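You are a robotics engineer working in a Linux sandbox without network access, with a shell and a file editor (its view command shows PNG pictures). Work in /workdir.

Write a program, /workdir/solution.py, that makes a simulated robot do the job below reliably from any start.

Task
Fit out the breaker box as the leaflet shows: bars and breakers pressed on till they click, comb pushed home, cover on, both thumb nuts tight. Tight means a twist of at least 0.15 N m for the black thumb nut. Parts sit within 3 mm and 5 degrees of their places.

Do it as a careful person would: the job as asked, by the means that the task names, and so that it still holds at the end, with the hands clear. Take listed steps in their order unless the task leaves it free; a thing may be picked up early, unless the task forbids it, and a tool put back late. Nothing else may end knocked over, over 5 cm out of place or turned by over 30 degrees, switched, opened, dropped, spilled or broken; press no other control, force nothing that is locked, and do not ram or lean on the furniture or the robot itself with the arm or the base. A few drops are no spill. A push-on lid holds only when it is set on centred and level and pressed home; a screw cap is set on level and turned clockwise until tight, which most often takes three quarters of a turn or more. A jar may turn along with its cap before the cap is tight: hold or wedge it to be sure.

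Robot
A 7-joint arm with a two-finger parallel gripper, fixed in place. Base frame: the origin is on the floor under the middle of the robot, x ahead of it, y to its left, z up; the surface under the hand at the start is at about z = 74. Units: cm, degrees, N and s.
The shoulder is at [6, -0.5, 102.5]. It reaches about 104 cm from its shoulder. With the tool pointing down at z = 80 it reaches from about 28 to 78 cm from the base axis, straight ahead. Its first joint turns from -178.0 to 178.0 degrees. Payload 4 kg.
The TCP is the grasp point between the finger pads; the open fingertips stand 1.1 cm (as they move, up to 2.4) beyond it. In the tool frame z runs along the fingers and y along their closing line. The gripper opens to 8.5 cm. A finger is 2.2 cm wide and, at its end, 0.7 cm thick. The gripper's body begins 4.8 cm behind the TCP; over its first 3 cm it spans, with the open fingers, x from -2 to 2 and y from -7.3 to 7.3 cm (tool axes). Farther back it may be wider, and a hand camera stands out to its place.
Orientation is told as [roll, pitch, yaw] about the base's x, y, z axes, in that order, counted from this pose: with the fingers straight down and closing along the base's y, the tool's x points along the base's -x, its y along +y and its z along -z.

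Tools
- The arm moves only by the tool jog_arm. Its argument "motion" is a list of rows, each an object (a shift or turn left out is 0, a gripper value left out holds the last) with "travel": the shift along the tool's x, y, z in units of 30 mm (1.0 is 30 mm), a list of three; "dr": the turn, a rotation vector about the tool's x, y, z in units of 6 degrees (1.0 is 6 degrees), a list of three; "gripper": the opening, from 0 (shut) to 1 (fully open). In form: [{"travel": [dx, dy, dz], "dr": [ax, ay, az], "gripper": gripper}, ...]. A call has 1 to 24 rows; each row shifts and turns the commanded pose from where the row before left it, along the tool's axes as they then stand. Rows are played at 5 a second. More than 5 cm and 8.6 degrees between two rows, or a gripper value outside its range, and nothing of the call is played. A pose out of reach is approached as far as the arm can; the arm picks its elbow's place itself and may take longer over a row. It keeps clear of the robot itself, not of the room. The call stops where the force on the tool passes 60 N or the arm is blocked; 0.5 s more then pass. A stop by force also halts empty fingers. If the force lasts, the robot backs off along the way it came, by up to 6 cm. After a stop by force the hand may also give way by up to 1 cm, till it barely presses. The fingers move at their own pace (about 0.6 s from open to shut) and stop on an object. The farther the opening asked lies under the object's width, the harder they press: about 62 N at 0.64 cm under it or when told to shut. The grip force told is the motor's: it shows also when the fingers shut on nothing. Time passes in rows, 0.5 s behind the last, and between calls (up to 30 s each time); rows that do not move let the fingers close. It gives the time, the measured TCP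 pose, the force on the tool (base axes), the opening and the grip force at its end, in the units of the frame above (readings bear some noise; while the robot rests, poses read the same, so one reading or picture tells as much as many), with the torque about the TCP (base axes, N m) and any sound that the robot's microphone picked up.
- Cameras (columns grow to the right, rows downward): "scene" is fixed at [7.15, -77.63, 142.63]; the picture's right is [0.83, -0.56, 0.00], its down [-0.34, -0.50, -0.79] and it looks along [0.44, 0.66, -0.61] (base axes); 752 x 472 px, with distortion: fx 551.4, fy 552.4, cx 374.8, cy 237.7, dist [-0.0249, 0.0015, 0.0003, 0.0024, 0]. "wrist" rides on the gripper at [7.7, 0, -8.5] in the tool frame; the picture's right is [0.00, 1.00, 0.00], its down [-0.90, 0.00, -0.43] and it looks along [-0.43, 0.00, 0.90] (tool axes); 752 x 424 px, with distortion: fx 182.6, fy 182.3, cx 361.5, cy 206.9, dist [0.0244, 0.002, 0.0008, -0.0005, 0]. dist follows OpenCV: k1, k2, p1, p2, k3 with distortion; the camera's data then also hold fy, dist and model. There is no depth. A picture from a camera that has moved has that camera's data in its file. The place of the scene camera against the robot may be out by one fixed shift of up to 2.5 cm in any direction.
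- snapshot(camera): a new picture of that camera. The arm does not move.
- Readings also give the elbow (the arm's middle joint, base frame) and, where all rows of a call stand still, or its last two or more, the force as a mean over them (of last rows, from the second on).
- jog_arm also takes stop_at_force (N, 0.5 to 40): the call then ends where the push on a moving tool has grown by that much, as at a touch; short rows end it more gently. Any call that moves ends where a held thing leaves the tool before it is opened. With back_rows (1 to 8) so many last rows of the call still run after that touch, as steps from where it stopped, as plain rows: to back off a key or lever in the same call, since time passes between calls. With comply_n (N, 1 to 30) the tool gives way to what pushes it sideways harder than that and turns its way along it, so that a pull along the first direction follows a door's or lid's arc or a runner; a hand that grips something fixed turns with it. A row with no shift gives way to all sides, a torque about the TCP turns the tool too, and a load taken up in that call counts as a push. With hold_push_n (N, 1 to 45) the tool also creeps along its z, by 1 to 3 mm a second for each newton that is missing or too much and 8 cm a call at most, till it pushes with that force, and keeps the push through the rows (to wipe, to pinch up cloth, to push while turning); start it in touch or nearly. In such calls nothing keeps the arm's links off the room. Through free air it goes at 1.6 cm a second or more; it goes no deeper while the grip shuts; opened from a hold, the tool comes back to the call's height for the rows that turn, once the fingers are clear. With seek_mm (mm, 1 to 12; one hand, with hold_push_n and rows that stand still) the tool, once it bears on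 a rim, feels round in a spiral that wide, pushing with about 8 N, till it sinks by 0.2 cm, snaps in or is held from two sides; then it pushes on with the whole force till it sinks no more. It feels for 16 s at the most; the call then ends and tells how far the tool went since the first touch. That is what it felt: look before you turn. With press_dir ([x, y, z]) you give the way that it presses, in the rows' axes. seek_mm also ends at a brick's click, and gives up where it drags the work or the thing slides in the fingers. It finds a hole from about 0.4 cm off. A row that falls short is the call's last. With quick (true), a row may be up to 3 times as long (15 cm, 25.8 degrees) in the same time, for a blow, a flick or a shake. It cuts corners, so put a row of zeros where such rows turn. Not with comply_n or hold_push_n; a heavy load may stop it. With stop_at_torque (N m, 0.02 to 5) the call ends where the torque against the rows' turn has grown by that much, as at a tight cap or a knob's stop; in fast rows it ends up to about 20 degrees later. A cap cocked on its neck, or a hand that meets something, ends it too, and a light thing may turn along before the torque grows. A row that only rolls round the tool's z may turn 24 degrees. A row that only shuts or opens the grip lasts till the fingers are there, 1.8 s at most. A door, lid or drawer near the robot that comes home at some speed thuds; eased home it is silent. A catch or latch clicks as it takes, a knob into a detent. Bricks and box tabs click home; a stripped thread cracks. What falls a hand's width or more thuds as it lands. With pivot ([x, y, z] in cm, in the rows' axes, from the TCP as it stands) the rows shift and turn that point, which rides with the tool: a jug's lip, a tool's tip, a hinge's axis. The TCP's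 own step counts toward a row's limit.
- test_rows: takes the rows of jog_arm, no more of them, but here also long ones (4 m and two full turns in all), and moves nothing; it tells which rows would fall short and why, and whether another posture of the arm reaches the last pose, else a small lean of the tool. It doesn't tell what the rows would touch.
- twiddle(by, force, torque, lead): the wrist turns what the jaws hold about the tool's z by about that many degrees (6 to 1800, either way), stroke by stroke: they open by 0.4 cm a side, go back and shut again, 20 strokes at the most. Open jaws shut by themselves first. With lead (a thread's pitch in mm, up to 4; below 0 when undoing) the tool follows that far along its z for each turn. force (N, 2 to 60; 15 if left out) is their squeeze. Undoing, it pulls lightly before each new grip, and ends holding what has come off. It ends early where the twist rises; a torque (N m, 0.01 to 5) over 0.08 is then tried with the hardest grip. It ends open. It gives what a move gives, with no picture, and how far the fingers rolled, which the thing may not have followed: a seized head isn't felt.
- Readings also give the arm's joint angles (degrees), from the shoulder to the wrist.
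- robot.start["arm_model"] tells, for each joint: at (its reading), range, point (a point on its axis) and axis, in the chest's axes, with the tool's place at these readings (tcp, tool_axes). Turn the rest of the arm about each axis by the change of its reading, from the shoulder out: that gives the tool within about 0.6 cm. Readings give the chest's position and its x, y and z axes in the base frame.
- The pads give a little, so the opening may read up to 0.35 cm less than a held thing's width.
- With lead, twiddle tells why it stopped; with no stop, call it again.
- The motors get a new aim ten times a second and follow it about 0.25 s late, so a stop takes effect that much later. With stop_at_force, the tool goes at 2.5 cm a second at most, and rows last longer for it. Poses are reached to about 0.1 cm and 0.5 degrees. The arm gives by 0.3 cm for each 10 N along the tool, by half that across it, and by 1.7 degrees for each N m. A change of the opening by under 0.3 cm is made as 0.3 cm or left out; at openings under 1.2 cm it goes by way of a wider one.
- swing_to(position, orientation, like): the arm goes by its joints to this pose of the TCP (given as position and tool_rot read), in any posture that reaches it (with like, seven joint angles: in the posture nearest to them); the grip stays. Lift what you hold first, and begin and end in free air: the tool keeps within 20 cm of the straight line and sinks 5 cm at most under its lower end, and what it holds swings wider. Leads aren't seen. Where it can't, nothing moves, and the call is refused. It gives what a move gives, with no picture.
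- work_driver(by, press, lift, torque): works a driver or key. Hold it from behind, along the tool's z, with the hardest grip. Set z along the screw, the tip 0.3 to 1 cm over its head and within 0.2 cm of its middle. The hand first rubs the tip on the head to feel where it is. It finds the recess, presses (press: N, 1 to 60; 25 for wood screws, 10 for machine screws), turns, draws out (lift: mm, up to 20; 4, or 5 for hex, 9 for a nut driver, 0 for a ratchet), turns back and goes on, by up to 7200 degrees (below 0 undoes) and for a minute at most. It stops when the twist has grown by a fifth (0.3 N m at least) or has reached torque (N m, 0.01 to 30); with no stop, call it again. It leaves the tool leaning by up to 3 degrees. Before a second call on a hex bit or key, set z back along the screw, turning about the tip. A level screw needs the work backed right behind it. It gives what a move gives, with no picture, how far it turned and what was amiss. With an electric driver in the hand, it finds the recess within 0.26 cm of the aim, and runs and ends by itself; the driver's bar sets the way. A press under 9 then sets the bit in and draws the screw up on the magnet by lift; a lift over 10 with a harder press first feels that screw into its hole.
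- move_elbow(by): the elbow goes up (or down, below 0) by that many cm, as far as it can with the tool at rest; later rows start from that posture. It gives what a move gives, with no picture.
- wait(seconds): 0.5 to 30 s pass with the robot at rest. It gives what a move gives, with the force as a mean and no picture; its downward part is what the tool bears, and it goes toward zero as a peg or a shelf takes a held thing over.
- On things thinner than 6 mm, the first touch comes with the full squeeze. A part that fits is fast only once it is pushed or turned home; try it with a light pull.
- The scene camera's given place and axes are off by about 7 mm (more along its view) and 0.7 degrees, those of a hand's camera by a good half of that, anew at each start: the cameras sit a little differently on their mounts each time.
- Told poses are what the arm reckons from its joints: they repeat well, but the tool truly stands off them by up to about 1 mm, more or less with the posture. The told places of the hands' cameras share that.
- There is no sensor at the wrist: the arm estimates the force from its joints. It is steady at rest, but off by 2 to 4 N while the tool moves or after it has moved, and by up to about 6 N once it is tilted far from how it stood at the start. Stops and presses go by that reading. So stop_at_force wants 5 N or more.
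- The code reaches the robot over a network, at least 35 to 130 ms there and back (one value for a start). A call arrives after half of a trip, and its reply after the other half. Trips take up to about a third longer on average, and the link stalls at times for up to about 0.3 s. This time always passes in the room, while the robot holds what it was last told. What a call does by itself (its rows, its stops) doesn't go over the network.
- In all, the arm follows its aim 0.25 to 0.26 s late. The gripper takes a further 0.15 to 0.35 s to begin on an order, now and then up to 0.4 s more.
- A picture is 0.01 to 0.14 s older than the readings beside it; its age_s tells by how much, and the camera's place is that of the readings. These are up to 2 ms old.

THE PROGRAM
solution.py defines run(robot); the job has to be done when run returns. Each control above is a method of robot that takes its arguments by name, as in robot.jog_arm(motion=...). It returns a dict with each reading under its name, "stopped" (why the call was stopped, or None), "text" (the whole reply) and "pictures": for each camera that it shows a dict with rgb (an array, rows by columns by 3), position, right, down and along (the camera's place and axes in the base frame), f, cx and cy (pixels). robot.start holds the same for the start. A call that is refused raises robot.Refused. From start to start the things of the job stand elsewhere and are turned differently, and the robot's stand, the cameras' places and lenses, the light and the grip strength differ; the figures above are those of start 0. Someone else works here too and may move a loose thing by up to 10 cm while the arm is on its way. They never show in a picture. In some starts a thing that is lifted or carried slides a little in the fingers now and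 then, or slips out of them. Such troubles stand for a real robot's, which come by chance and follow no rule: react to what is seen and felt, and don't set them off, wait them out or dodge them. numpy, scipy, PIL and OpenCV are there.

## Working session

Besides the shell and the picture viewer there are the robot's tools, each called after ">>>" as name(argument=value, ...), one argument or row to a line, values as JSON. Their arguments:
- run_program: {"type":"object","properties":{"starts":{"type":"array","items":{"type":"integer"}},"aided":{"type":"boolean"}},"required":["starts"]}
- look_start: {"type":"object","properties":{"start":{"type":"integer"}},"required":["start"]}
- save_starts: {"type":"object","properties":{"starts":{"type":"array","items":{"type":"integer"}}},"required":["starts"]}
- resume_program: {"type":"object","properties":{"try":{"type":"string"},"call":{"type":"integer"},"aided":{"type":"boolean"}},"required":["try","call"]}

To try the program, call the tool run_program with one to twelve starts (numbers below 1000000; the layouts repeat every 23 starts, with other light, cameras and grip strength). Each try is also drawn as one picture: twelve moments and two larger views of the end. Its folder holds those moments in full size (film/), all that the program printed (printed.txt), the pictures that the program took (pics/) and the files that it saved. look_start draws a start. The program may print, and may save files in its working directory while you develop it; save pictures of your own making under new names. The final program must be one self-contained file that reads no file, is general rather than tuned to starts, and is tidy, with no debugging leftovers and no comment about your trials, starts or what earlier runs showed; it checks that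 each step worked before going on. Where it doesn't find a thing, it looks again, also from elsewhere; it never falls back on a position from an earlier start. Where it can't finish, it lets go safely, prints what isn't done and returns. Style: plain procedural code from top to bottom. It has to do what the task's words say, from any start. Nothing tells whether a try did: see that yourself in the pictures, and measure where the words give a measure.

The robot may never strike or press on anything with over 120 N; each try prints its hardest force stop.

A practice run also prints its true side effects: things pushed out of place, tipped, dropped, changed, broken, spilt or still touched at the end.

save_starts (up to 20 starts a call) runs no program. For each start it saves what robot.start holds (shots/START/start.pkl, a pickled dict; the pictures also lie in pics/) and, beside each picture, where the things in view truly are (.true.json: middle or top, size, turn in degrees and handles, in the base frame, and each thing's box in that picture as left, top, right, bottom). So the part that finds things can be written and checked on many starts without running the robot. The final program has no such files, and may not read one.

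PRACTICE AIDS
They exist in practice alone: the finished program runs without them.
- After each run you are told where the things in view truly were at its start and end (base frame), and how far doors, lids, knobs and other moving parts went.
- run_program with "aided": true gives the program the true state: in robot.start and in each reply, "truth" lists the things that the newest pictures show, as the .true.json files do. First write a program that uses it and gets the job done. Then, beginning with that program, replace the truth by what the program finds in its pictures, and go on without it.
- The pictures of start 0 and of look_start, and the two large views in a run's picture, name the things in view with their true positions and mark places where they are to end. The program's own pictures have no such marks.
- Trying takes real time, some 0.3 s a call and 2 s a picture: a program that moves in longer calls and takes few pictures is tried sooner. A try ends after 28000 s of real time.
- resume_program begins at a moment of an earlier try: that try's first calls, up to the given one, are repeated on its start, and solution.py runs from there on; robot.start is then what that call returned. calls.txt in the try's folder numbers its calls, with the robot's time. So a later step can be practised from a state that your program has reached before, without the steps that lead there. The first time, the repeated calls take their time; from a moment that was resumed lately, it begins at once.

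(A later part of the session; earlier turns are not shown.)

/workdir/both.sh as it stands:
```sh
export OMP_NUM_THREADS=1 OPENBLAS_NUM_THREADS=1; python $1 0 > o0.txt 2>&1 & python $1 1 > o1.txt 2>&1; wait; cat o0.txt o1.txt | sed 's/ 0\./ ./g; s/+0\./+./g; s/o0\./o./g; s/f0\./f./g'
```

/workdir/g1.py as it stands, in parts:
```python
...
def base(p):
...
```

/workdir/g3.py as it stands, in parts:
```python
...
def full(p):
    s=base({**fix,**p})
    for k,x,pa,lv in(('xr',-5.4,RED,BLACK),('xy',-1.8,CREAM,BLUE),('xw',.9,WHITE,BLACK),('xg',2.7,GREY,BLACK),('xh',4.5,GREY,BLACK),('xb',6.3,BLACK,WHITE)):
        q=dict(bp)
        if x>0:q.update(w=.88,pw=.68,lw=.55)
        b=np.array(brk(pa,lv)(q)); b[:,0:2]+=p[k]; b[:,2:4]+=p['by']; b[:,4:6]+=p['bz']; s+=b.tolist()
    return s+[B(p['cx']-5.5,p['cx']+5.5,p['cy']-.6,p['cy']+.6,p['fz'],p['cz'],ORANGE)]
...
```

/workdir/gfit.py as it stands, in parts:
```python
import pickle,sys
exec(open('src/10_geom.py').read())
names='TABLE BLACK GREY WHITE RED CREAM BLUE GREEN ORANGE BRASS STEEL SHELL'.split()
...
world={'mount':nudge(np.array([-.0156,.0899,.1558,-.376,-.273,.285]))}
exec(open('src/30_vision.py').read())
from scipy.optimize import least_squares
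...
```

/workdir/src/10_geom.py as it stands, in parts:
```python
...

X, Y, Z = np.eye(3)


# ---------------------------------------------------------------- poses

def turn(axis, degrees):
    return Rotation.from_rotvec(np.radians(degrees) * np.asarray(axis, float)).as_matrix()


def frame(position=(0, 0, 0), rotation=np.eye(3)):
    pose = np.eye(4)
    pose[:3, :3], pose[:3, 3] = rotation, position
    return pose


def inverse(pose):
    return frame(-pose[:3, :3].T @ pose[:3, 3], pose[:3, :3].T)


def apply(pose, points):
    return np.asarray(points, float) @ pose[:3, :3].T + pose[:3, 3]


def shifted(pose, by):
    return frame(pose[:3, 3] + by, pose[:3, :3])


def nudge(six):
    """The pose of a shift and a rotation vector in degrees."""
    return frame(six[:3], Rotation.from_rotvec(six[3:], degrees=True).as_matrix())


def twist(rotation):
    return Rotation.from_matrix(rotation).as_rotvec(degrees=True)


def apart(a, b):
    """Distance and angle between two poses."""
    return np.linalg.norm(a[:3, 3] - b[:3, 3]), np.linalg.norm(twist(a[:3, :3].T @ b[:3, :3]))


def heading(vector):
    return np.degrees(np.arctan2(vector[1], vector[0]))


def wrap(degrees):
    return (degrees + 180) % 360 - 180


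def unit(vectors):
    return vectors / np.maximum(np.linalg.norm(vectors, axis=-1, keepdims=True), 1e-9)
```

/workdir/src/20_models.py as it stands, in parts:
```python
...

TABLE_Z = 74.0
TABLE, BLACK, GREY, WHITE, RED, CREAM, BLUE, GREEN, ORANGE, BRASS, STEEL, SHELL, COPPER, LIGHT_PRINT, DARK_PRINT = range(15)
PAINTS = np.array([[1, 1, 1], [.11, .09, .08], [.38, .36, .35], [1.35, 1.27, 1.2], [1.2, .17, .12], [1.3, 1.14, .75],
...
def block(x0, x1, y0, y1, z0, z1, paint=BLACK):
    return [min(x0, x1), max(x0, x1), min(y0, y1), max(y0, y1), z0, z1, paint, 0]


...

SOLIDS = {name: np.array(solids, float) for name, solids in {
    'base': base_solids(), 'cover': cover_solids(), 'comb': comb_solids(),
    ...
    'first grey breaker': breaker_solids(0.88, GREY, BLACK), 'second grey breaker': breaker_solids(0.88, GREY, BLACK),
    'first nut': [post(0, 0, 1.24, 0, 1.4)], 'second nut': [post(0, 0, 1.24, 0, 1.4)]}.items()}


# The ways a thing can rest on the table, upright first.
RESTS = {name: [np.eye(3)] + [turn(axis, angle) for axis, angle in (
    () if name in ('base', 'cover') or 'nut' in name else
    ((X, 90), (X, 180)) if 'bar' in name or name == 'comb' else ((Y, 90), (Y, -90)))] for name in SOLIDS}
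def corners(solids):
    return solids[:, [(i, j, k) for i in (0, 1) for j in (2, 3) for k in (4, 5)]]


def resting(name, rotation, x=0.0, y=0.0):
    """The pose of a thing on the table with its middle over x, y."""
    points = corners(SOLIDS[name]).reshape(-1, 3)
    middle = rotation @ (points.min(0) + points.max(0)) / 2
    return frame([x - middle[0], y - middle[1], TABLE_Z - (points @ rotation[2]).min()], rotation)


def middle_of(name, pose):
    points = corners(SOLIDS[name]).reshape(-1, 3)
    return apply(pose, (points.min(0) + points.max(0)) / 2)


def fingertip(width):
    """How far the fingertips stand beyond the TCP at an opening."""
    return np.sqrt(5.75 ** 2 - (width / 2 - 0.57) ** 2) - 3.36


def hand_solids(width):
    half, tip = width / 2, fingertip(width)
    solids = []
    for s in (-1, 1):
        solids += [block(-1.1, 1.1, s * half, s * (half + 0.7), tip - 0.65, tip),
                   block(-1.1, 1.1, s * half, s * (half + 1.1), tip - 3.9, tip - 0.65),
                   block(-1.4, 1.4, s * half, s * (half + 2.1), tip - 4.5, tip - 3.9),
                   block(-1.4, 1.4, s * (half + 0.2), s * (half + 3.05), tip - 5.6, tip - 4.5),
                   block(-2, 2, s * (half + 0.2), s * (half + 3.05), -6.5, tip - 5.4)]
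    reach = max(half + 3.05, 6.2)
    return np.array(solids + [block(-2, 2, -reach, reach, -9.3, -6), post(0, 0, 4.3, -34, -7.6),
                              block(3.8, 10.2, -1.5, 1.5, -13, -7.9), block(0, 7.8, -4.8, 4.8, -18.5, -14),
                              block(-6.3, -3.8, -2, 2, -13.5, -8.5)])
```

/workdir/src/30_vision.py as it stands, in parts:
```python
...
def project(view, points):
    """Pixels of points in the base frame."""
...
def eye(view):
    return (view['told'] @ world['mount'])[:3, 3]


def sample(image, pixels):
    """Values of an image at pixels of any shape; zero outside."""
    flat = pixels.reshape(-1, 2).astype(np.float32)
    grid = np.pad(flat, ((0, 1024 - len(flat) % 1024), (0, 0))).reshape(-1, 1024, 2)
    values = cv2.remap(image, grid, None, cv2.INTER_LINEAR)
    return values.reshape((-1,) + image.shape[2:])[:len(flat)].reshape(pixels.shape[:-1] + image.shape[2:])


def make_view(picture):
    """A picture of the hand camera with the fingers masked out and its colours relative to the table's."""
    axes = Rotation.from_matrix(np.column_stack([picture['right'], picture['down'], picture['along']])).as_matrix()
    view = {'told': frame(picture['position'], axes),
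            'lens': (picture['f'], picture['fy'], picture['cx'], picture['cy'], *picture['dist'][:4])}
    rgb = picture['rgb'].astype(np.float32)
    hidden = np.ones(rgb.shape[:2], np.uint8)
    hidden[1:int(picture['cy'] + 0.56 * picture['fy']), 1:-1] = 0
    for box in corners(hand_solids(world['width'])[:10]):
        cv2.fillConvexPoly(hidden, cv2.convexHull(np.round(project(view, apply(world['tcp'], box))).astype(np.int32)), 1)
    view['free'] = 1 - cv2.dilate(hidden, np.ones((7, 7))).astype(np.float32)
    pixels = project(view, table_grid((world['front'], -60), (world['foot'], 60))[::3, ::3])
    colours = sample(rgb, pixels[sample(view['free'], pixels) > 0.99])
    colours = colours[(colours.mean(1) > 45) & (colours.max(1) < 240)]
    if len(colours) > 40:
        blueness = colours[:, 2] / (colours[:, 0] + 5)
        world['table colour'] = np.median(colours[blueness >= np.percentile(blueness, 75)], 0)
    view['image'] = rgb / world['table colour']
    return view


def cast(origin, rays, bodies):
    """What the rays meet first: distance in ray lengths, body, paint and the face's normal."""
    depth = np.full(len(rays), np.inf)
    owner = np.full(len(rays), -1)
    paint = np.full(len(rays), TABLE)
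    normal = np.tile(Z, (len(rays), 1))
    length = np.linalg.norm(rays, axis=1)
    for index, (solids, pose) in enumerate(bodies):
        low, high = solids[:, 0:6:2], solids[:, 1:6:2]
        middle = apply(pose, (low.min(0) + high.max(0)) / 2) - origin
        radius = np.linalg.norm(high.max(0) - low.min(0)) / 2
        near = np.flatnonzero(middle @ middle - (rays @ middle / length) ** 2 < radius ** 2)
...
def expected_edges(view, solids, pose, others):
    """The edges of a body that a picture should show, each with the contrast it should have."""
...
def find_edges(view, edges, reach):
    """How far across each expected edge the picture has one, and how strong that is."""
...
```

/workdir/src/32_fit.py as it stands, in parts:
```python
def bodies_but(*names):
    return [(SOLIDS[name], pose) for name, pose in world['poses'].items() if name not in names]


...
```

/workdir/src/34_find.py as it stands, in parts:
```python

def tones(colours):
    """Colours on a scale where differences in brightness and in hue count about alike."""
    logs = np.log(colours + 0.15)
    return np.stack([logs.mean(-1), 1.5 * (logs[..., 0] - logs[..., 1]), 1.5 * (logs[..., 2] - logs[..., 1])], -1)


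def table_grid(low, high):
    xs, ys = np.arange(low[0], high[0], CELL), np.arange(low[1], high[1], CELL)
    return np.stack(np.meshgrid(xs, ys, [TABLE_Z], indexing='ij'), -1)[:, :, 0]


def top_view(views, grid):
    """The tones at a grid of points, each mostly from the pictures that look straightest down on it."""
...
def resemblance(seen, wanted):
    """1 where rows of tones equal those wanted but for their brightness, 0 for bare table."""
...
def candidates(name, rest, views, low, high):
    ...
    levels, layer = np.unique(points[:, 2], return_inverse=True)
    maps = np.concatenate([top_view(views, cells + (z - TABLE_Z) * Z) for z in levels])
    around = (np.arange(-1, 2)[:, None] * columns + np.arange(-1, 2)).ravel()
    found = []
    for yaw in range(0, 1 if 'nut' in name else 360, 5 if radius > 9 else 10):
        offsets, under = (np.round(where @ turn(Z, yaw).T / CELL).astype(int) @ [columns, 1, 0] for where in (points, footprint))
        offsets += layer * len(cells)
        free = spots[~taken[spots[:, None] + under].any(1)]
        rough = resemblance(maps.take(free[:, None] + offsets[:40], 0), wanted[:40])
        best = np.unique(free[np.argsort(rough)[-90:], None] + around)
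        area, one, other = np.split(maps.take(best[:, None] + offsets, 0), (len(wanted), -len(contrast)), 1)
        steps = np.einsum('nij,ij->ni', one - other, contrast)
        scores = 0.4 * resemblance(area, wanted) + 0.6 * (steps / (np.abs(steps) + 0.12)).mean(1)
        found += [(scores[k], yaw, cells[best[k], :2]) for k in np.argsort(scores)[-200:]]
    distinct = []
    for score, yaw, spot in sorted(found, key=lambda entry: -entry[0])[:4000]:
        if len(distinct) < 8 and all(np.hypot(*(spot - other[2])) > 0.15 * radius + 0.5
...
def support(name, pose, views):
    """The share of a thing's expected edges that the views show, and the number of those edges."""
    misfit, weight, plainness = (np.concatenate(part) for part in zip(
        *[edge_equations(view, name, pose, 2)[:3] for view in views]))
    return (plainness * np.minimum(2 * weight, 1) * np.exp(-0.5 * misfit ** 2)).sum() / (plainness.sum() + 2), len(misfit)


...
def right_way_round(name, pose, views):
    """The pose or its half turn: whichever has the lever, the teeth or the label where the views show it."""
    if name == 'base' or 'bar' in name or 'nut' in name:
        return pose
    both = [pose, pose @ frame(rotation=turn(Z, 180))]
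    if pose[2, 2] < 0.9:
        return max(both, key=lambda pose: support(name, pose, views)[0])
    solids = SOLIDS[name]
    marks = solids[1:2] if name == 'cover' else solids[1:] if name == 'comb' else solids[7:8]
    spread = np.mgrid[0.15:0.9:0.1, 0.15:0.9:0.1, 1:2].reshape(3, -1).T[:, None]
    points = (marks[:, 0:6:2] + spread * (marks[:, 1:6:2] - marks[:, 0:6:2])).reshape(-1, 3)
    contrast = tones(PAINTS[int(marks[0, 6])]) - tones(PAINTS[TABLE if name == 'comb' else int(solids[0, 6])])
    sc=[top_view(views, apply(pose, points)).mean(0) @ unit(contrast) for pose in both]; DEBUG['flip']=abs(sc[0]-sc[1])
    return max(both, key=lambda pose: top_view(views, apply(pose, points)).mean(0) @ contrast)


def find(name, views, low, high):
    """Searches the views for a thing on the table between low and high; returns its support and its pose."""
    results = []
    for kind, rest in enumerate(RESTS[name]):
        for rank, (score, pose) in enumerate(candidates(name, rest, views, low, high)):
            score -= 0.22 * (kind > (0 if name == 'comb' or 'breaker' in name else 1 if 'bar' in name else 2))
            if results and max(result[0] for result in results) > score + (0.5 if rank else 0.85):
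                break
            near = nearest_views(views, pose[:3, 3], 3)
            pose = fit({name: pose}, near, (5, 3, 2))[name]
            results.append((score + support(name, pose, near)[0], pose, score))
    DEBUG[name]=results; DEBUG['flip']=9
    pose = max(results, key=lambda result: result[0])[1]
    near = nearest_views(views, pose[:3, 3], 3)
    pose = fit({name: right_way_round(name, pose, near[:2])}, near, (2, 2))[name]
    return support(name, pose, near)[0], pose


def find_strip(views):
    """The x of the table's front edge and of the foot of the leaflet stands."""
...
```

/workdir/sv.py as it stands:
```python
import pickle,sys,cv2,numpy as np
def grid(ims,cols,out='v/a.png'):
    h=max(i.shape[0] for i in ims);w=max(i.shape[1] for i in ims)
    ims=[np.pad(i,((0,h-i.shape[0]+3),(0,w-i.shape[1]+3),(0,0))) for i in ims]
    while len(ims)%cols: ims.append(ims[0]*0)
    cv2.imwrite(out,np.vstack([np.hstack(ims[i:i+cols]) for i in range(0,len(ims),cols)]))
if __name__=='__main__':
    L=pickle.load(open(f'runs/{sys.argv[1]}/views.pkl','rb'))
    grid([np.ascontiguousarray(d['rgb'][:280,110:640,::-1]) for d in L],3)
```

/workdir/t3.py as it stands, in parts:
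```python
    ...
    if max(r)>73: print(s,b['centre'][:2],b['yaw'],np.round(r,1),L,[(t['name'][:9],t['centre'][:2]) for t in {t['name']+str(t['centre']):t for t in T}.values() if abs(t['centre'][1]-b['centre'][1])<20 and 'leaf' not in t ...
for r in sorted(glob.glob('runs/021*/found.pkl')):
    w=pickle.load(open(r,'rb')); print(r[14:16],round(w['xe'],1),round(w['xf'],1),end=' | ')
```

```bash
cd /workdir; grep -E "^==|snap|^\[" runs/007_start0/printed.txt | awk '/^==/{print; n=0; next} {n++; if (n<=3 || /snap/) print}' | cut -c1-100; tail -45 runs/007_start0/solution.py
```

```text
== red
[0.01 0.03 0.34] [57.87, -12.35, 82.09] [0.3, -0.3, -93.7] F [-0.1, 0.1, -1.6] T [-0.02, 0.03, -0.04
[0.02 0.07 0.03] [57.88, -12.31, 81.78] [0.4, -0.1, -93.7] F [0.0, 2.3, -2.6] T [-0.23, 0.08, 0.04] 
[ 0.04  0.05 -0.09] [57.9, -12.33, 81.66] [0.4, 0.0, -93.7] F [0.1, 3.8, 2.1] T [-0.06, 0.06, 0.06] 
[ 0.1   0.13 -0.24] [57.96, -12.25, 81.51] [0.1, -0.3, -93.7] F [-7.2, 7.2, 26.2] T [-0.25, 0.43, 0.
== leak
[ 0.02 -0.02  0.3 ] [57.63, -15.99, 82.05] [0.1, 0.1, -93.5] F [0.0, -0.4, -1.0] T [0.01, 0.03, -0.0
[ 0.02 -0.03  0.01] [57.63, -16.0, 81.76] [0.2, 0.0, -93.5] F [0.5, -0.6, -1.8] T [0.02, -0.1, 0.04]
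[ 0.05 -0.04 -0.17] [57.66, -16.01, 81.58] [0.1, 0.0, -93.5] F [-0.3, 0.4, 3.2] T [-0.14, 0.07, 0.06
[ 0.09 -0.03 -0.31] [57.7, -16.0, 81.44] [0.0, -0.1, -93.9] F [-13.4, 4.8, 46.1] T [0.01, 0.62, -0.1
== white
[ 0.05 -0.05  0.95] [57.45, -19.07, 82.7] [-0.9, -0.1, -93.8] F [-2.2, 1.6, 11.3] T [-0.04, 0.42, 0.
[ 0.08 -0.06  0.93] [57.48, -19.08, 82.68] [-1.1, -0.1, -93.8] F [-2.9, 1.0, 15.0] T [0.1, 0.51, 0.0
[ 0.11 -0.08  0.9 ] [57.51, -19.1, 82.65] [-1.3, -0.1, -93.7] F [-2.9, 0.9, 19.4] T [0.05, 0.78, -0.
[ 0.09 -0.08 -0.3 ] [57.49, -19.1, 81.45] [0.2, -0.2, -93.8] F [-6.4, 2.5, 20.8] T [-0.06, 0.18, 0.0
== grey
[-0.02  0.01  0.27] [57.26, -20.8, 82.02] [-0.1, 0.0, -94.4] F [0.3, 0.4, 1.6] T [-0.11, 0.21, 0.09]
[ 0.04 -0.03  0.05] [57.32, -20.84, 81.8] [0.1, -0.1, -94.4] F [1.1, -0.7, 0.1] T [-0.12, -0.12, 0.0
[ 0.08 -0.03 -0.12] [57.36, -20.84, 81.63] [0.0, 0.0, -94.4] F [-0.6, -0.8, 3.5] T [0.08, -0.09, 0.0
[ 0.1  -0.07 -0.21] [57.38, -20.88, 81.54] [-0.1, 0.1, -94.3] F [-6.3, 1.6, 25.5] T [0.17, 0.32, 0.1
== grey
[-0.    0.18  0.41] [57.16, -22.43, 82.16] [0.1, 0.2, -93.8] F [1.1, -1.3, 0.5] T [-0.11, -0.11, 0.0
[-0.01  0.17  0.11] [57.15, -22.44, 81.86] [0.3, 0.2, -93.8] F [2.2, -2.0, 1.9] T [-0.11, -0.13, -0.
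[ 0.05  0.16 -0.11] [57.21, -22.45, 81.64] [0.3, 0.2, -93.8] F [1.2, -1.2, 3.1] T [-0.13, -0.22, -0.
[ 0.09 -0.11 -0.24] [57.25, -22.72, 81.51] [0.2, 0.2, -93.7] F [-6.8, -0.5, 33.0] T [0.18, 0.46, -0.
== black b
[0.05 0.04 0.99] [57.09, -24.36, 82.74] [-0.6, 0.1, -93.9] F [-2.1, 1.8, 13.7] T [-0.08, 0.29, -0.04
[0.09 0.02 0.96] [57.13, -24.38, 82.71] [-0.9, 0.1, -93.9] F [-2.6, 2.2, 17.6] T [-0.03, 0.48, -0.09
[0.12 0.02 0.95] [57.16, -24.38, 82.7] [-1.0, 0.1, -94.0] F [-2.1, 1.9, 22.7] T [0.1, 0.68, -0.08] w
[ 0.1  -0.14 -0.34] [57.14, -24.54, 81.41] [0.0, 0.0, -93.8] F [-3.5, -1.6, 19.5] T [0.24, 0.25, 0.2
    q,Q=pose(); e=np.array(p)-q; a=np.degrees(Rot.from_matrix(R@Q.T).as_rotvec()); print('  err',e.round(2),a.round(2))
def brief(tag=''):
    r=S.r; extra={k:v for k,v in r.items() if k not in('stopped','text','time_s','position','tool_rot','force','ft_torque','grip_width','grip_force','joint angles','elbow',"joints allow a turn about the tool's z of",'chest position','chest axes','truth','pictures','mean force')}
    print(tag,r['position'],r['tool_rot'],'F',r['force'],'T',r['ft_torque'],'w',r['grip_width'],r['grip_force'],r['stopped'] or '',extra or '')
def fine(p,R,gain=.7,n=4,say=False):
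    go(p,R)
    for i in range(n):
        q,Q=pose(); e=np.array(p)-q; a=np.degrees(Rot.from_matrix(Q.T@R).as_rotvec())
        if say: print('   e',e.round(2),a.round(2))
        if np.linalg.norm(e)<.03 and np.linalg.norm(a)<.2: break
        S.r=S.robot.jog_arm(motion=[{'travel':(Q.T@e*gain/3).tolist(),'dr':(a*gain/6).tolist()}])
def find(name,near):
    r=S.robot.snapshot(camera='wrist'); c=[t for t in r['truth'] if name in t['name']]
    t=min(c,key=lambda t:np.hypot(t['centre'][0]-near[0],t['centre'][1]-near[1])); print('  see',name,t['centre'],t['yaw'],t['tilt'])
    return np.array([t['centre'][0]-.1,t['centre'][1]+.0,74]),t['yaw']
def run(robot):
    init(robot)
    B=np.array([57.49,-17.77,74]);RB=Rz(-93.9)
    swing([50,0,105],rpy(0,0,180))
    for g in(1,.5):
        for p,y in(([55,-10,98],230),([58,5,96],260)): print('gain',g); fine(p,rpy(0,0,y),g,5,True)
    def put(name,o,x,off):
        print('==',name)
        go([*o,92],rpy(0,0,270),grip=6.4/8.5)
        for h in(8,4):
            o,yaw=find(name,o); R=rpy(0,0,yaw); Ro=Rz(yaw)
            g=np.array([off,0,4.6+tip(4.5)]); p=o+Ro@g
            go(p+[0,0,h],R)
        o,yaw=find(name,o); R=rpy(0,0,yaw); Ro=Rz(yaw); p=o+Ro@g
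        fine(p+[0,0,3],R); fine(p,R); grip(0); go(p+[0,0,10])
        R=rpy(0,0,-93.9); p=B+RB@(g+[x,0,.95])
        go(p+[0,0,9],R); fine(p+[0,0,7] +RB@[.4,0,0],R); go(p+[0,0,1.2]+RB@[.4,0,0],R); fine(p+[0,0,1],R); snap(tag='above')
        for i in range(12):
            S.r=robot.jog_arm(motion=[{'travel':[0,0,(.7 if i==0 else .3)/3]},{},{}]); brief(str((pose()[0]-p).round(2)))
            if abs(S.r['force'][2])>46 or 'click' in S.r['text']: break
        S.r=robot.jog_arm(motion=[{'travel':[0,0,-S.r['force'][2]/22/3]},{},{}]); brief('eased')
        S.r=robot.jog_arm(motion=[{'travel':[0,0,-.5/3]},{},{}]); brief('pull')
        S.r=robot.jog_arm(motion=[{'travel':[0,0,.5/3]},{},{}])
        grip(6); go(p+[0,0,8],R); snap(tag='after'); tr([name])
    put('red',(61.91,2.37),-5.4,0)
    put('leak',(61.59,9.82),-1.8,0)
    put('white',(49.7,12.1),.9,.35)
    put('grey',(54.5,-3.2),2.7,.35)
    put('grey',(51.6,22.1),4.5,.35)
    put('black b',(50.9,5.8),6.3,.35)
```

```bash
cd /workdir; python - <<'E'
s=open('src/10_geom.py').read()
s=s.replace("""X, Y, Z = np.eye(3)
""","""X, Y, Z = np.eye(3)
TABLE_Z = 74.0
TRAVEL_Z = TABLE_Z + 9.3                    # above everything that stands on the table
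DOWN = np.diag([-1.0, 1.0, -1.0])           # the tool's axes at roll, pitch and yaw 0
CAMERA = np.array([7.7, 0.0, -8.5])         # the hand camera in the tool's frame
CELL = 0.3                                  # grid of the search for things
ON_TABLE = (3, 3, 0.02, 0.05, 0.05, 15)     # how far a fit may shift and turn a resting thing

# The leaflet's steps: each part with its place in the frame of the box's base.
SEATS = {'blue bar': (-4.5, 6.3, 1.2), 'green bar': (3.5, 6.3, 1.2),
         'main switch': (-5.4, 0, 0.8), 'earth leakage unit': (-1.8, 0, 0.8), 'white breaker': (0.9, 0, 0.8),
         'first grey breaker': (2.7, 0, 0.8), 'second grey breaker': (4.5, 0, 0.8), 'black breaker': (6.3, 0, 0.8),
         'comb': (1.8, -4.6, 2.0), 'cover': (0, 0, 1.8), 'first nut': (-9.7, -6.4, 5.8), 'second nut': (9.7, 6.4, 5.8)}

world = {}                                  # the robot, its last readings and all that is known of the things


class Setback(Exception):
    \"\"\"A step went wrong and may be tried again.\"\"\"


class Stuck(Exception):
    \"\"\"The job can't go on.\"\"\"
""")
s=s.replace("""    return np.degrees(np.arctan2(vector[1], vector[0]))""","""    return np.degrees(np.arctan2(vector[..., 1], vector[..., 0]))""")
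open('src/10_geom.py','w').write(s)

s=open('src/20_models.py').read()
s=s.replace("TABLE_Z = 74.0\n","")
s=s.replace("SOLIDS = {name:","MODELS = {name:").replace("""1.4)]}.items()}

""","""1.4)]}.items()}
SOLIDS = dict(MODELS)                       # here the base grows by each part that is fitted to it
""")
s=s.replace("""def resting(name,""","""def surface(solids, spacing):
    \"\"\"Points all over the faces of solids.\"\"\"
    clouds = []
    for solid in solids:
        low, high = solid[0:6:2], solid[1:6:2]
        ticks = [np.linspace(-1, 1, int(np.ceil(size / spacing)) + 1) for size in high - low]
        cube = np.stack(np.meshgrid(*ticks), -1).reshape(-1, 3)
        cube = cube[np.abs(cube).max(1) == 1]
        if solid[7]:
            cube[:, :2] = unit(cube[:, :2]) * np.abs(cube[:, :2]).max(1, keepdims=True)
        clouds.append((low + high) / 2 + cube * (high - low) / 2)
    return np.vstack(clouds)


def resting(name,""")
s=s.replace("""def hand_solids(width):
""","""def hand_solids(width):
    \"\"\"The hand in the tool's frame: ten solids for the fingers, then its body and the camera.\"\"\"
""")
open('src/20_models.py','w').write(s)

s=open('src/30_vision.py').read()
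old=s[s.index("def make_view"):s.index("def cast(")]
new='''def make_view(picture):
    """A picture of the hand camera with the gripper masked out."""
    axes = Rotation.from_matrix(np.column_stack([picture['right'], picture['down'], picture['along']])).as_matrix()
    view = {'told': frame(picture['position'], axes), 'rgb': picture['rgb'],
            'lens': (picture['f'], picture['fy'], picture['cx'], picture['cy'], *picture['dist'][:4])}
    view['free'] = np.zeros(view['rgb'].shape[:2], np.float32)
    view['free'][4:int(picture['cy'] + 0.54 * picture['fy']), 4:-4] = 1
    mask_out(view, hand_solids(world['width'])[:10], world['tcp'])
    balance(view)
    return view


def mask_out(view, solids, pose):
    hidden = np.zeros(view['free'].shape, np.uint8)
    for box in apply(pose, corners(solids)):
        cv2.fillConvexPoly(hidden, cv2.convexHull(np.round(project(view, box)).astype(np.int32)), 1)
    view['free'] *= 1 - cv2.dilate(hidden, np.ones((7, 7)))


def balance(view):
    """Sets a view's colours relative to the table's, which takes out the exposure and the colour cast."""
    rgb = view['rgb'].astype(np.float32)
    pixels = project(view, table_grid((world['front'], -60), (world['foot'], 60))[::3, ::3])
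    colours = sample(rgb, pixels[sample(view['free'], pixels) > 0.99])
    colours = colours[(colours.mean(1) > 45) & (colours.max(1) < 240)]
    if len(colours) > 40:
        blueness = colours[:, 2] / (colours[:, 0] + 5)
        world['table colour'] = np.median(colours[blueness >= np.percentile(blueness, 75)], 0)
    view['image'] = rgb / world['table colour']


'''
s=s.replace(old,new)
open('src/30_vision.py','w').write(s)

s=open('src/34_find.py').read()
s=s.replace("""    sc=[top_view(views, apply(pose, points)).mean(0) @ unit(contrast) for pose in both]; DEBUG['flip']=abs(sc[0]-sc[1])
""","").replace("""    DEBUG[name]=results; DEBUG['flip']=9
""","").replace("[0], pose, score))","[0], pose))")
s="\n\n# ---------------------------------------------------------------- finding things\n"+s[s.index("\ndef tones"):]
s=s.replace("""    pose = max(results, key=lambda result: result[0])[1]
""","""    if not results:
        return 0.0, None
    pose = max(results, key=lambda result: result[0])[1]
""").replace("""        rough = resemblance(maps.take(free""","""        if not len(free):
            continue
        rough = resemblance(maps.take(free""")
open('src/34_find.py','w').write(s)
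E
cat > src/40_arm.py <<'E'


# ---------------------------------------------------------------- the arm

def take_readings(reply):
    world['tcp'] = frame(reply['position'], Rotation.from_euler('xyz', reply['tool_rot'], degrees=True).as_matrix() @ DOWN)
    world['force'] = np.array(reply['force'], float)
    world['width'] = reply['grip_width']
    world['joints'] = np.array(reply['joint angles'], float)
    world['sounds'] += str(reply.get('heard', ''))
    if world['held']:
        world['poses'][world['held']] = world['tcp'] @ world['in hand']


def rows_through(start, poses, step, angle):
    rows = []
    for pose in poses:
        distance, degrees = apart(start, pose)
        count = int(max(1, np.ceil(distance / step), np.ceil(degrees / angle)))
        shift, rotation = (pose[:3, 3] - start[:3, 3]) / count, start[:3, :3]
        spin = twist(rotation.T @ pose[:3, :3]) / count
        for _ in range(count):
            rows.append({'travel': (rotation.T @ shift / 3).tolist(), 'dr': (spin / 6).tolist()})
            rotation = rotation @ Rotation.from_rotvec(spin, degrees=True).as_matrix()
        start = pose
    return rows


def move(poses, step=4.9, **options):
    """Moves the tool through the poses; returns why it ended early, or nothing."""
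    rows = rows_through(world['aim'], poses, step, 8.4)
    for first in range(0, len(rows), 24):
        reply = world['robot'].jog_arm(motion=rows[first:first + 24], **options)
        take_readings(reply)
        reason = reply['stopped'] or next((key for key in reply if 'out of reach' in key), '')
        if reason:
            world['aim'] = world['tcp']
        if world['held'] and abs(world['width'] - world['held width']) > 0.6:
            world['aim'] = world['tcp']
            world['lost'].append(world['held'])
            world['held'] = None
            raise Setback('it slipped out of the fingers')
        if reason:
            return reason
    world['aim'] = poses[-1]
    if np.linalg.norm(world['force']) < 5:
        error = inverse(world['aim']) @ world['tcp']
        world['aim'] = world['aim'] @ nudge(0.3 * np.r_[error[:3, 3], twist(error[:3, :3])])
    return ''


def set_fingers(width):
    world['held'] = None
    take_readings(world['robot'].jog_arm(motion=[{'gripper': float(np.clip(width / 8.5, 0, 1))}]))


def lower(pose, force=7):
    """Goes down to a pose, slowly at the end, or to a touch; returns how far above the pose it stopped."""
    height = world['aim'][2, 3] - pose[2, 3]
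    move([shifted(pose, rise * Z) for rise in (1.2, 0.9, 0.6, 0.3) if rise < height] + [pose], stop_at_force=force)
    return world['tcp'][2, 3] - pose[2, 3]


def tool_pose(position, roll=0.0, lean=(0, 0, 0)):
    """The tool, pointing down but for its lean; at roll 0 its camera is on the side away from the robot."""
    flat = turn(Z, heading(position) + 180 + roll) @ DOWN
    return frame(position, Rotation.from_rotvec(lean, degrees=True).as_matrix() @ flat)


def roll_of(poses):
    side, axis = poses[..., :3, 0], poses[..., :3, 2]
    return wrap(heading(side + axis * side[..., 2:] / (1.000001 - axis[..., 2:])) - heading(poses[..., :3, 3]))


def tilt_of(poses):
    return np.degrees(np.arccos(np.clip(-poses[..., 2, 2], -1, 1)))


def spare_reach(poses):
    """How far, in cm, poses stay inside the arm's stretch, fold and wrist bend."""
    upper, fore, hand = world['links']
    axis = poses[..., :3, 2]
    wrist = poses[..., :3, 3] - hand * axis
    line = wrist - world['shoulder'][2] * Z - world['shoulder'][0] * unit(wrist * [1, 1, 0])
    distance = np.linalg.norm(line, axis=-1)
    along = unit(line)
    cosine = np.clip((distance ** 2 + fore ** 2 - upper ** 2) / (2 * distance * fore), -1, 1)[..., None]
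    forearm = along * cosine - unit(Z - along * along[..., 2:]) * np.sqrt(1 - cosine ** 2)
    bend = np.degrees(np.arccos(np.clip((forearm * axis).sum(-1), -1, 1)))
    return np.minimum(np.minimum(upper + fore - distance, distance - 26), (112 - bend) / 3)


def stand_gap(points):
    """How far points are in front of the leaflet stands, which lean back from their foot line."""
    rise = points[..., 2] - TABLE_Z
    lean = np.where(np.abs(points[..., 1] - world['middle stand']) < 17, 0.577 * rise, np.minimum(0.2 + 0.3 * rise, 4))
    return world['foot'] + lean + 99 * (rise > 29) - points[..., 0]


def bulk():
    """Points of the hand and of what it holds, in the tool's frame."""
    points = surface(hand_solids(world['width']), 3)
    if world['held']:
        points = np.vstack([points, apply(world['in hand'], corners(SOLIDS[world['held']]).reshape(-1, 3))])
    return points


def above(pose, points):
    return shifted(pose, max(0, TRAVEL_Z - apply(pose, points)[:, 2].min()) * Z)


def in_the_clear(pose, points):
    """The pose, moved up and toward the robot till it is clear of the things and the stands and well within reach."""
    pose = above(pose, points)
    pose = shifted(pose, min(0, stand_gap(apply(pose, points)).min() - 2) * X)
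    outward = unit(pose[:3, 3] * [1, 1, 0])
    tries = np.array([shifted(pose, -step * outward) for step in np.r_[0:25:0.5, 0:-20:-0.5]])
    return tries[np.minimum(spare_reach(tries), 2.5).argmax()]


def route(start, roll, target, points, count=0):
    """Poses that lead from start, which has the given roll, to target without rolling past the wrist's limit."""
    ends = [np.r_[pose[:3, 3], spin, unit(np.cross(-Z, pose[:3, 2])) * tilt_of(pose)]
            for pose, spin in ((start, roll), (target, roll_of(target)))]
    change = ends[1] - ends[0]
    count = count or int(max(np.linalg.norm(change[:3]) / 4.2, np.linalg.norm(change[3:]) / 7)) + 1
    between = [ends[0] + share * change for share in np.arange(1, count) / count]
    return [in_the_clear(tool_pose(state[:3], state[3], state[4:]), points) for state in between] + [target]


def present_roll():
    roll = roll_of(world['aim'])
    return roll if abs(roll) < 135 else roll + 360 * round((world['joints'][4] + world['joints'][6] - roll) / 360)


def rise():
    pose = above(world['aim'], bulk())
    if pose[2, 3] > world['aim'][2, 3] + 0.3:
        move([pose], step=2)


def travel(target):
    """Goes up, and then over the things to a pose that is itself above them."""
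    rise()
    if move(route(world['aim'], present_roll(), target, bulk())) and apart(world['tcp'], target)[0] > 1:
        raise Setback('the arm was stopped on its way')


def within_reach(*poses):
    """Whether the arm can go from where it is down to each of the poses in turn."""
    points, start, roll, path = bulk(), world['aim'], present_roll(), []
    for pose in poses:
        hover = above(pose, points)
        path += route(start, roll, hover, points, 9) + [pose, hover]
        start, roll = hover, roll_of(hover)
    rows = rows_through(world['aim'], path[:-1], 200, 170)
    return 'would fall short' not in world['robot'].test_rows(motion=rows)
E
cat > src/50_look.py <<'E'


# ---------------------------------------------------------------- looking

def take_view():
    world['robot'].wait(seconds=0.5)
    reply = world['robot'].snapshot(camera='wrist')
    take_readings(reply)
    return make_view(reply['pictures']['wrist'])


def view_from(x, y, height, yaw=180, lean=0):
    """A view with the camera about this high over x, y."""
    rotation = turn(Y, -lean) @ turn(Z, yaw) @ DOWN
    travel(in_the_clear(frame([x, y, TABLE_Z + height] - rotation @ CAMERA, rotation), bulk()))
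    view = take_view()
    if world['held']:
        mask_out(view, SOLIDS[world['held']], world['poses'][world['held']])
    return view


def scan(ys, height):
    """Views along the strip of table in front of the stands."""
    ys = sorted(ys, reverse=bool(world['tcp'][1, 3] > np.mean(ys)))
    return [view_from(world['foot'] - 14, y, height, lean=13) for y in ys]


def identify(views, low, high, least):
    """Takes each lost thing that the views show well enough between y = low and high."""
    for name in [name for name in EASIEST_FIRST if name in world['lost']]:
        quality, pose = find(name, views, np.array([world['front'], low]), np.array([world['foot'], high]))
        if quality >= least:
            world['poses'][name] = pose
            world['lost'].remove(name)


def search():
    """Finds the lost things: near where they were, and then all along the table from several places."""
    places = [middle_of(name, world['poses'].pop(name))[1] for name in world['lost'] if name in world['poses']]
    if places:
        low, high = min(places), max(places)
        identify(scan(np.linspace(low - 8, high + 8, 3 + int((high - low) / 12)), 29), low - 15, high + 15, 0.42)
    for first, height, least in ((-44, 29, 0.42), (-51, 25, 0.4), (-48, 33, 0.33)):
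        if world['lost']:
            identify(scan(np.arange(first, 58, 15.5), height), -64, 64, least)
    if world['lost']:
        raise Stuck('not found: ' + ', '.join(world['lost']))


def survey():
    """Finds the table's free strip, the base, how the camera truly sits on the hand, and all the parts."""
    move([frame([min(world['tcp'][0, 3], 45), world['tcp'][1, 3], 108], world['tcp'][:3, :3])])
    views = [view_from(59, y, 44, lean=15) for y in sorted((-30, 0, 30), reverse=bool(world['tcp'][1, 3] > 0))]
    world['front'], world['foot'] = find_strip(views)
    for view in views:
        balance(view)
    world['lost'] = ['base']
    identify(views, -50, 50, 0.3)
    search()
    x, y = world['poses']['base'][:2, 3]
    world['middle stand'] = y
    views += [view_from(min(x, world['foot'] - 13), y, height, yaw) for yaw, height in ((90, 31), (90, 21), (270, 21), (270, 31))]
    world['poses'].update(fit(world['poses'], views, (12, 6, 3, 2, 2), calibrate=True))
    world['lost'] = list(SEATS)
    search()


def look(*names):
    """Refines the poses of the held thing and the named ones, and checks the things nearby.

    Returns False if one was not where it had been; it has then been searched for.
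    """
    view, poses, held = take_view(), world['poses'], world['held']
    if held:
        fitted = fit({held: poses[held]}, [view], (12, 6, 3, 2, 2), IN_HAND, world['tcp'][:3, :3])[held]
        if support(held, fitted, [view])[0] > support(held, poses[held], [view])[0]:
            poses[held], world['in hand'] = fitted, inverse(world['tcp']) @ fitted
    for name, pose in list(poses.items()):
        if name != held and (name in names or np.hypot(*(pose - world['tcp'])[:2, 3]) < 18):
            fitted = fit({name: pose}, [view], (6, 4, 2, 2))[name]
            quality, edges = support(name, fitted, [view])
            least = (0.42 if name in names else 0.22 * (edges > 60)) * 0.6 ** world['doubts'].get(name, 0)
            if quality < least:
                world['lost'].append(name)
                world['doubts'][name] = world['doubts'].get(name, 0) + 1
            elif name in names:
                poses[name] = fitted
    if not world['lost']:
        return True
    search()
    return False
E
cat > src/60_plan.py <<'E'


# ---------------------------------------------------------------- planning grasps

def grip_faces(name):
    """Where the pads may hold a thing: closing axis, box, leans about that axis and shifts along x."""
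    slight, steep = [0, 15, -15, 25, -25], [35, 40, 45, 50, 55]
    if 'bar' in name:
        all_round = [quarter + lean for quarter in (0, 90, 180, 270) for lean in slight + steep]
        return [(1, block(-2.8, 2.8, -0.7, 0.7, 0.55, 1.4), slight, [0]),
                (0, block(-2.8, 2.8, -0.7, 0.7, 0, 1.4), all_round, [0]),
                (2, block(-2.8, 2.8, -0.7, 0.7, 0, 2.2), slight + [180 + lean for lean in slight], [0])]
    if 'nut' in name:
        return [(1, block(-1.24, 1.24, -1.24, 1.24, 0.1, 1.4), slight, [0])]
    if name == 'comb':
        return [(1, block(-5.5, 5.5, -0.6, 0.6, 0.7, 1.6), slight, [0, 2.5, -2.5])]
    if name == 'cover':
        return [(1, block(-4.45, 4.45, 3.15, 4.55, 4.3, 5.5), slight + [8, -8], [0, 1.5, -1.5, 3, -3])]
    if name == 'base':
        return [(1, block(-8.2, 8.2, -1.75, 1.75, 0.8, 1.4), slight, [0])]
    half = MODELS[name][0, 1]
    nose = block(-half, half, -2.25, 2.25, 4.5, 6.4)
    sideways = [side * lean for side in (1, -1) for lean in steep + [65, 75, 90]]
    return [(1, nose, slight + sideways, [0.35 * (half < 1)]), (0, block(-half, half, -2.25, 2.25, 4.9, 6.4), slight, [0])]


def grasps(name):
    """The tool's poses in a thing's frame, each with the width held and with what it costs to mount the thing so."""
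    found = []
    for axis, box, leans, shifts in grip_faces(name):
        low, high, closing = np.array(box[0:6:2]), np.array(box[1:6:2]), np.eye(3)[axis]
        width = high[axis] - low[axis]
        for lean in leans:
            way = turn(closing, lean) @ (-Y if axis == 2 else -Z)
            side = np.sign(way) * (np.abs(way) > 0.5)
            if axis == 1:
                side[2] = -1
            margin = 0.15 if abs(lean) < 30 else 0.25
            tip = (low + high) / 2 + side * ((high - low) / 2 - margin - 1.1 * np.sqrt(np.abs(1 - way ** 2)))
            for shift in shifts:
                mounting = 0 if lean == 0 and axis == 1 else np.inf
                if name in ('comb', 'cover'):
                    mounting = 0.3 * abs(lean) + abs(shift)
                position = tip + shift * X * (side[0] == 0) - fingertip(width) * way
                for sign in (1, -1):
                    tool = frame(position, np.column_stack([np.cross(sign * closing, way), sign * closing, way]))
                    found += [{'tool': frame(rotation=turn(Z, spin)) @ tool, 'width': width, 'mounting': mounting}
                              for spin in range(0, 180 if 'nut' in name else 1, 30)]
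    return found


def map_cells(points):
    return np.clip(10 * points[..., 0], 0, 1199).astype(np.int32), np.clip(10 * points[..., 1] + 900, 0, 1799).astype(np.int32)


def height_maps(*ignored):
    """The heights of the table and the things in cells of 1 mm, with the things widened by a narrow and a wide margin."""
    heights = np.full((1200, 1800), TABLE_Z, np.float32)
    heights[:int(10 * world['front']) + 5] -= 4
    boxes = [box for solids, pose in bodies_but(*ignored) for box in apply(pose, corners(solids))]
    for box in sorted(boxes, key=lambda box: box[:, 2].max()):
        cv2.fillConvexPoly(heights, cv2.convexHull(np.column_stack(map_cells(box)[::-1])), box[:, 2].max())
    return [cv2.dilate(heights, np.ones((size, size))) for size in (3, 11)]


def hold_costs(poses, holds, maps, collision=np.inf):
    """For each pose of a thing and each grasp: how awkward it is to take or leave the thing there from above."""
    tools = poses[:, None] @ np.array([hold['tool'] for hold in holds])
    tilt, roll = tilt_of(tools), np.abs(roll_of(tools))
    reach = np.minimum(spare_reach(tools), spare_reach(frame(7 * Z) @ tools))
    costs = tilt / 15 + np.maximum(roll - 110, 0) / 12 + 1.5 * np.maximum(4 - reach, 0)
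    costs[(tilt > 57) | (np.abs(tools[..., 2, 1]) > 0.1) | (roll > 155) | (reach < 0.8)] = np.inf
    for width in {hold['width'] for hold in holds}:
        shut, wide = hand_solids(width), hand_solids(min(width + 1.2, 8.5))
        fingers, body = surface(np.vstack([shut[:10], wide[:10]]), 0.75), surface(wide[10:], 1.5)
        for k in [k for k, hold in enumerate(holds) if hold['width'] == width]:
            for stride in (13, 1):
                rows = np.flatnonzero(np.isfinite(costs[:, k]))
                turned = tools[rows, k].astype(np.float32).transpose(0, 2, 1)
                near, far = (points[::stride].astype(np.float32) @ turned[:, :3, :3] + turned[:, 3:, :3] for points in (fingers, body))
                tight, loose, bulky = ((points[..., 2] - heights[map_cells(points)]).min(1, initial=9)
                                       for points, heights in ((near, maps[0]), (near, maps[1]), (far, maps[1])))
                gap = np.minimum(stand_gap(near).min(1, initial=9), stand_gap(far).min(1, initial=9))
                costs[rows, k] += np.where((tight < 0.03) | (bulky < 0.4) | (gap < 0.3), collision, 0)
                if stride == 1:
                    costs[rows, k] += 5 * (loose < 0.03) + 3 * np.maximum(1.4 - np.minimum(bulky, gap), 0)
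    return costs


def free_places(name, rests, maps):
    """A sample of the poses where the thing could rest on the table with room round it."""
    draw = np.random.default_rng(world['plans'])
    spots = np.mgrid[world['front'] + 2:world['foot']:1.5, -56:56:1.5, 0:1].reshape(3, -1).T
    places = []
    for rotation in [turn(Z, yaw) @ rest for rest in rests for yaw in range(0, 360, 15)]:
        box = corners(MODELS[name]).reshape(-1, 3)
        low, high = box.min(0) - 0.8, box.max(0) + 0.8
        pose = resting(name, rotation)
        rim = apply(pose, surface(np.array([block(*np.c_[low, high].ravel())]), 1.2))
        rim = rim[rim[:, 2] < rim[:, 2].min() + 0.1] * [1, 1, 0]
        free = spots[(maps[1][map_cells(spots[:, None] + rim)] == TABLE_Z).all(1) & (spots[:, 0] + rim[:, 0].max() < world['foot'])]
        places += [shifted(pose, spot) for spot in draw.permutation(free)[:60 // len(rests)]]
    return np.array(places).reshape(-1, 4, 4)


def seats(name):
    """The thing's seat in the base's frame, in each turn that leaves it looking the same."""
    step = 30 if 'nut' in name else 180 if 'bar' in name else 360
    return [frame(SEATS[name], turn(Z, spin)) for spin in range(0, 360, step)]


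def plan(name, ignored=(), away_from=None):
    """The next move of a thing: a grasp, and either its seat or a place on the table to take it anew.

    With away_from, the move that puts it out of the way of that point. None if there is no way.
    """
    world['plans'] += 1
    pose, holds, maps = world['poses'][name], grasps(name), height_maps(name, *ignored)
    here = hold_costs(pose[None], holds, maps)[0]
    goals = np.array([world['poses']['base'] @ seat for seat in seats(name)])
    ends = hold_costs(goals, holds, maps, collision=0) + [hold['mounting'] for hold in holds]
    ends -= min(ends.min(), 99)
    places, stage = np.zeros((0, 4, 4)), np.zeros((0, len(holds)))
    if away_from is not None or (here + ends).min() > 6:
        places = free_places(name, RESTS[name][:1 if name in ('comb', 'cover') else 3], maps)
        stage = 1.5 * hold_costs(places, holds, maps)
    distance = np.linalg.norm(places[:, :2, 3] - pose[:2, 3], axis=1)
    rest = np.full(len(places), np.inf)
    for _ in range(3):
        onward = np.minimum(ends.min(0), (stage + rest[:, None]).min(0, initial=np.inf))
        rest = 10 + (stage + onward).min(1)
    if away_from is not None:
        ends += np.inf
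        gap = np.linalg.norm(places[:, :2, 3] - away_from[:2], axis=1)
        rest += np.where(gap < 14, np.inf, -0.3 * np.minimum(gap, 30))
    totals = here + np.vstack([ends, stage + (rest + 0.03 * distance)[:, None]])
    targets = np.concatenate([goals, places])
    for _ in range(15):
        row, k = np.unravel_index(totals.argmin(), totals.shape)
        tool = holds[k]['tool']
        if not np.isfinite(totals[row, k]):
            break
        if not within_reach(pose @ tool):
            totals[:, k] = np.inf
        elif not within_reach(pose @ tool, targets[row] @ tool):
            totals[np.abs(targets[:, :3, :3] - targets[row, :3, :3]).max((1, 2)) < 0.3, k] = np.inf
        else:
            return {'name': name, 'hold': holds[k], 'place': targets[row], 'seat': seats(name)[row] if row < len(goals) else None}
    return None


def plan_with_room(name):
    """The thing's next move or, where it is hemmed in, the move of a neighbour that makes room."""
    move_now = plan(name)
    middle = middle_of(name, world['poses'][name])
    loose = sorted((other for other in world['poses'] if other not in (name, 'base', 'cover')),
                   key=lambda other: np.hypot(*(middle_of(other, world['poses'][other]) - middle)[:2]))
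    for group in [[other] for other in loose[:3]] + [loose[:2], loose[:4], loose]:
        if not move_now and group and plan(name, ignored=group):
            move_now = next(filter(None, (plan(other, away_from=middle) for other in group)), None)
    if not move_now:
        raise Stuck('no way to take the ' + name)
    return move_now
E
cat > dv.py <<'E'
import pickle,glob,sys,time
from sv import grid
for f in sorted(glob.glob('src/[1-8]*.py')): exec(compile(open(f).read(),f,'exec'))
world.update(mount=np.eye(4),poses={},front=36,foot=84,held=None,plans=0,links=(42.07,31.44,30.95),shoulder=np.array([6,0,102.47]),width=8.5)
def mk(s):
    world['tcp']=s['tcp']; world['width']=s['width']; return make_view(s)
TN={'base':'base','cover':'cover','comb':'comb','blue':'blue bar','green':'green bar','red':'main switch','leak':'earth leakage unit','white':'white breaker','black b':'black breaker','grey':'grey breaker','nut':'nut'}
def truth(L):
    T={}
    for t in {(t['name'],tuple(t['centre'])):t for d in L for t in d['truth']}.values():
        for k,n in TN.items():
            if k in t['name']:
                if n in('grey breaker','nut'): n=('second ' if 'first '+n in T else 'first ')+n
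                T[n]=t; break
    return T
centre=middle_of
def show(v,n,p,k=4,pad=8):
    e=expected_edges(v,SOLIDS[n],p,bodies_but(n))
    if not len(e['pixels']): return np.zeros((9,9,3),np.uint8)
    off,st=find_edges(v,e,2); lo=np.maximum(e['pixels'].min(0).astype(int)-pad,0); hi=e['pixels'].max(0).astype(int)+pad
    im=cv2.resize(np.ascontiguousarray(v['rgb'][lo[1]:hi[1],lo[0]:hi[0],::-1]),None,fx=k,fy=k,interpolation=cv2.INTER_CUBIC)
    im=cv2.LUT(im,(255*(np.arange(256)/255)**0.7).astype(np.uint8))
    for q,o,s in zip(e['pixels'],off,st): cv2.circle(im,tuple(np.round((q-lo+.5)*k-.5).astype(int)),1,(0,255,0) if s>.1 and abs(o)<.8 else (0,0,255) if s>.1 else (255,0,255),-1)
    return im
E
cat > tp.py <<'E'
exec(open('dv.py').read())
def within_reach(*p): return True
def brief(n): return ''.join(w[:3] for w in n.split()[:2])
for r in sorted(glob.glob('runs/021*/found.pkl'))[int(sys.argv[1])::2]:
    w=pickle.load(open(r,'rb')); world.update(poses=w['poses'],front=w['xe'],foot=w['xf']); P=world['poses']; world['middle stand']=P['base'][1,3]; SOLIDS.update(MODELS)
    if P['base'][0,3]>72: P['base'][0,3]-=7
    out=[]; t0=time.time()
    try:
        for n in SEATS:
            for i in range(8):
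                m=plan_with_room(n); k=m['name']; a=P[k]@m['hold']['tool']; b=m['place']@m['hold']['tool']
                if m['seat'] is None or tilt_of(a)>1 or abs(roll_of(a))>120: out.append(f"{brief(k)} w{m['hold']['width']:.1f} t{tilt_of(a):.0f}r{roll_of(a):.0f}>"+(f"t{tilt_of(b):.0f}r{roll_of(b):.0f}@{b[0,3]:.0f},{b[1,3]:.0f}" if m['seat'] is None else 'S'))
                P[k]=m['place']
                if m['seat'] is not None: break
            else: raise Stuck('loop')
            SOLIDS['base']=np.vstack([SOLIDS['base'],MODELS[n]+np.r_[np.repeat(SEATS[n],2),0,0]]); del P[n]
    except Stuck as e: out.append('STUCK '+str(e))
    print(r[14:16],round(time.time()-t0),' | '.join(out),flush=True)
E
time bash both.sh tp.py
```

```text
24 23 blubar w2.2 t0r70>t0r-103@57,-2 | blubar w5.6 t40r-13>t50r-112@58,-24 | grebar w5.6 t35r94>t55r-59@64,35 | STUCK no way to take the comb
26 12 blubar w5.6 t0r-40>t0r105@60,35 | blubar w5.6 t55r-77>t35r102@57,37 | grebar w2.2 t0r61>t0r-37@57,43 | grebar w5.6 t40r54>t50r96@56,46 | earlea w4.5 t35r-102>t55r-82@67,27 | cov w1.4 t8r-60>S
28 18 blubar w5.6 t0r-68>t0r97@55,43 | blubar w5.6 t55r-84>t35r97@56,44 | grebar w5.6 t55r-12>t35r108@55,50 | blabre w4.5 t0r72>t0r107@53,50 | maiswi w4.5 t0r-4>t0r47@60,-37 | maiswi w4.5 t55r48>t35r104@62,-34 | earlea w4.5 t0r64>t0r-113@66,29 | earlea w4.5 t40r67>t50r-100@65,30 | com w1.2 t25r50>S
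30 8 blubar w5.6 t15r-15>t15r96@57,45 | blubar w5.6 t55r-86>t35r109@55,48 | grebar w5.6 t0r42>t0r100@59,41 | grebar w5.6 t55r-81>t35r81@54,43
37 11 blubar w2.2 t0r32>t0r-99@55,8 | blubar w5.6 t35r-9>t55r101@58,40 | grebar w2.2 t0r100>t0r32@65,34 | grebar w5.6 t55r-58>t35r106@64,35 | earlea w4.5 t55r-3>t35r-96@60,42 | com w1.2 t15r62>S | cov w1.4 t15r-65>S
43 11 blubar w2.2 t0r73>t0r-72@64,32 | blubar w5.6 t55r19>t35r118@60,38 | grebar w5.6 t15r-12>t15r94@65,32 | grebar w5.6 t40r92>t50r35@65,31 | maiswi w3.6 t15r-4>t15r-11@64,31 | earlea w3.6 t15r-35>t15r-26@64,31 | cov w1.4 t15r-49>S | STUCK no way to take the second nut
25 6 blubar w5.6 t55r-63>t35r106@47,45 | grebar w5.6 t40r65>t50r101@47,53
27 5 blubar w5.6 t35r76>t55r-2@57,36 | com w1.2 t15r68>S
29 12 whibre w4.5 t0r62>t0r72@49,55 | blubar w5.6 t35r-28>t55r118@47,29 | grebar w5.6 t0r79>t0r-56@50,44 | grebar w5.6 t35r122>t55r-42@50,44
34 11 blubar w5.6 t0r-17>t0r98@58,44 | blubar w5.6 t55r-84>t35r98@58,44 | grebar w5.6 t15r-27>t15r85@61,43 | maiswi w4.5 t50r70>t40r102@62,-13 | earlea w4.5 t0r-37>t0r-68@58,46 | earlea w4.5 t55r111>t35r57@60,39 | com w1.2 t25r67>S | cov w1.4 t8r-68>S
40 7 blubar w5.6 t55r-48>t35r112@45,35 | maiswi w4.5 t35r72>t55r-24@53,43 | earlea w4.5 t0r-26>t0r74@62,18 | earlea w4.5 t45r75>t45r-95@62,23
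44 12 blubar w5.6 t55r-60>t35r113@55,42 | STUCK no way to take the green bar
real	1m24.210s
user	2m12.901s
sys	0m2.889s
```

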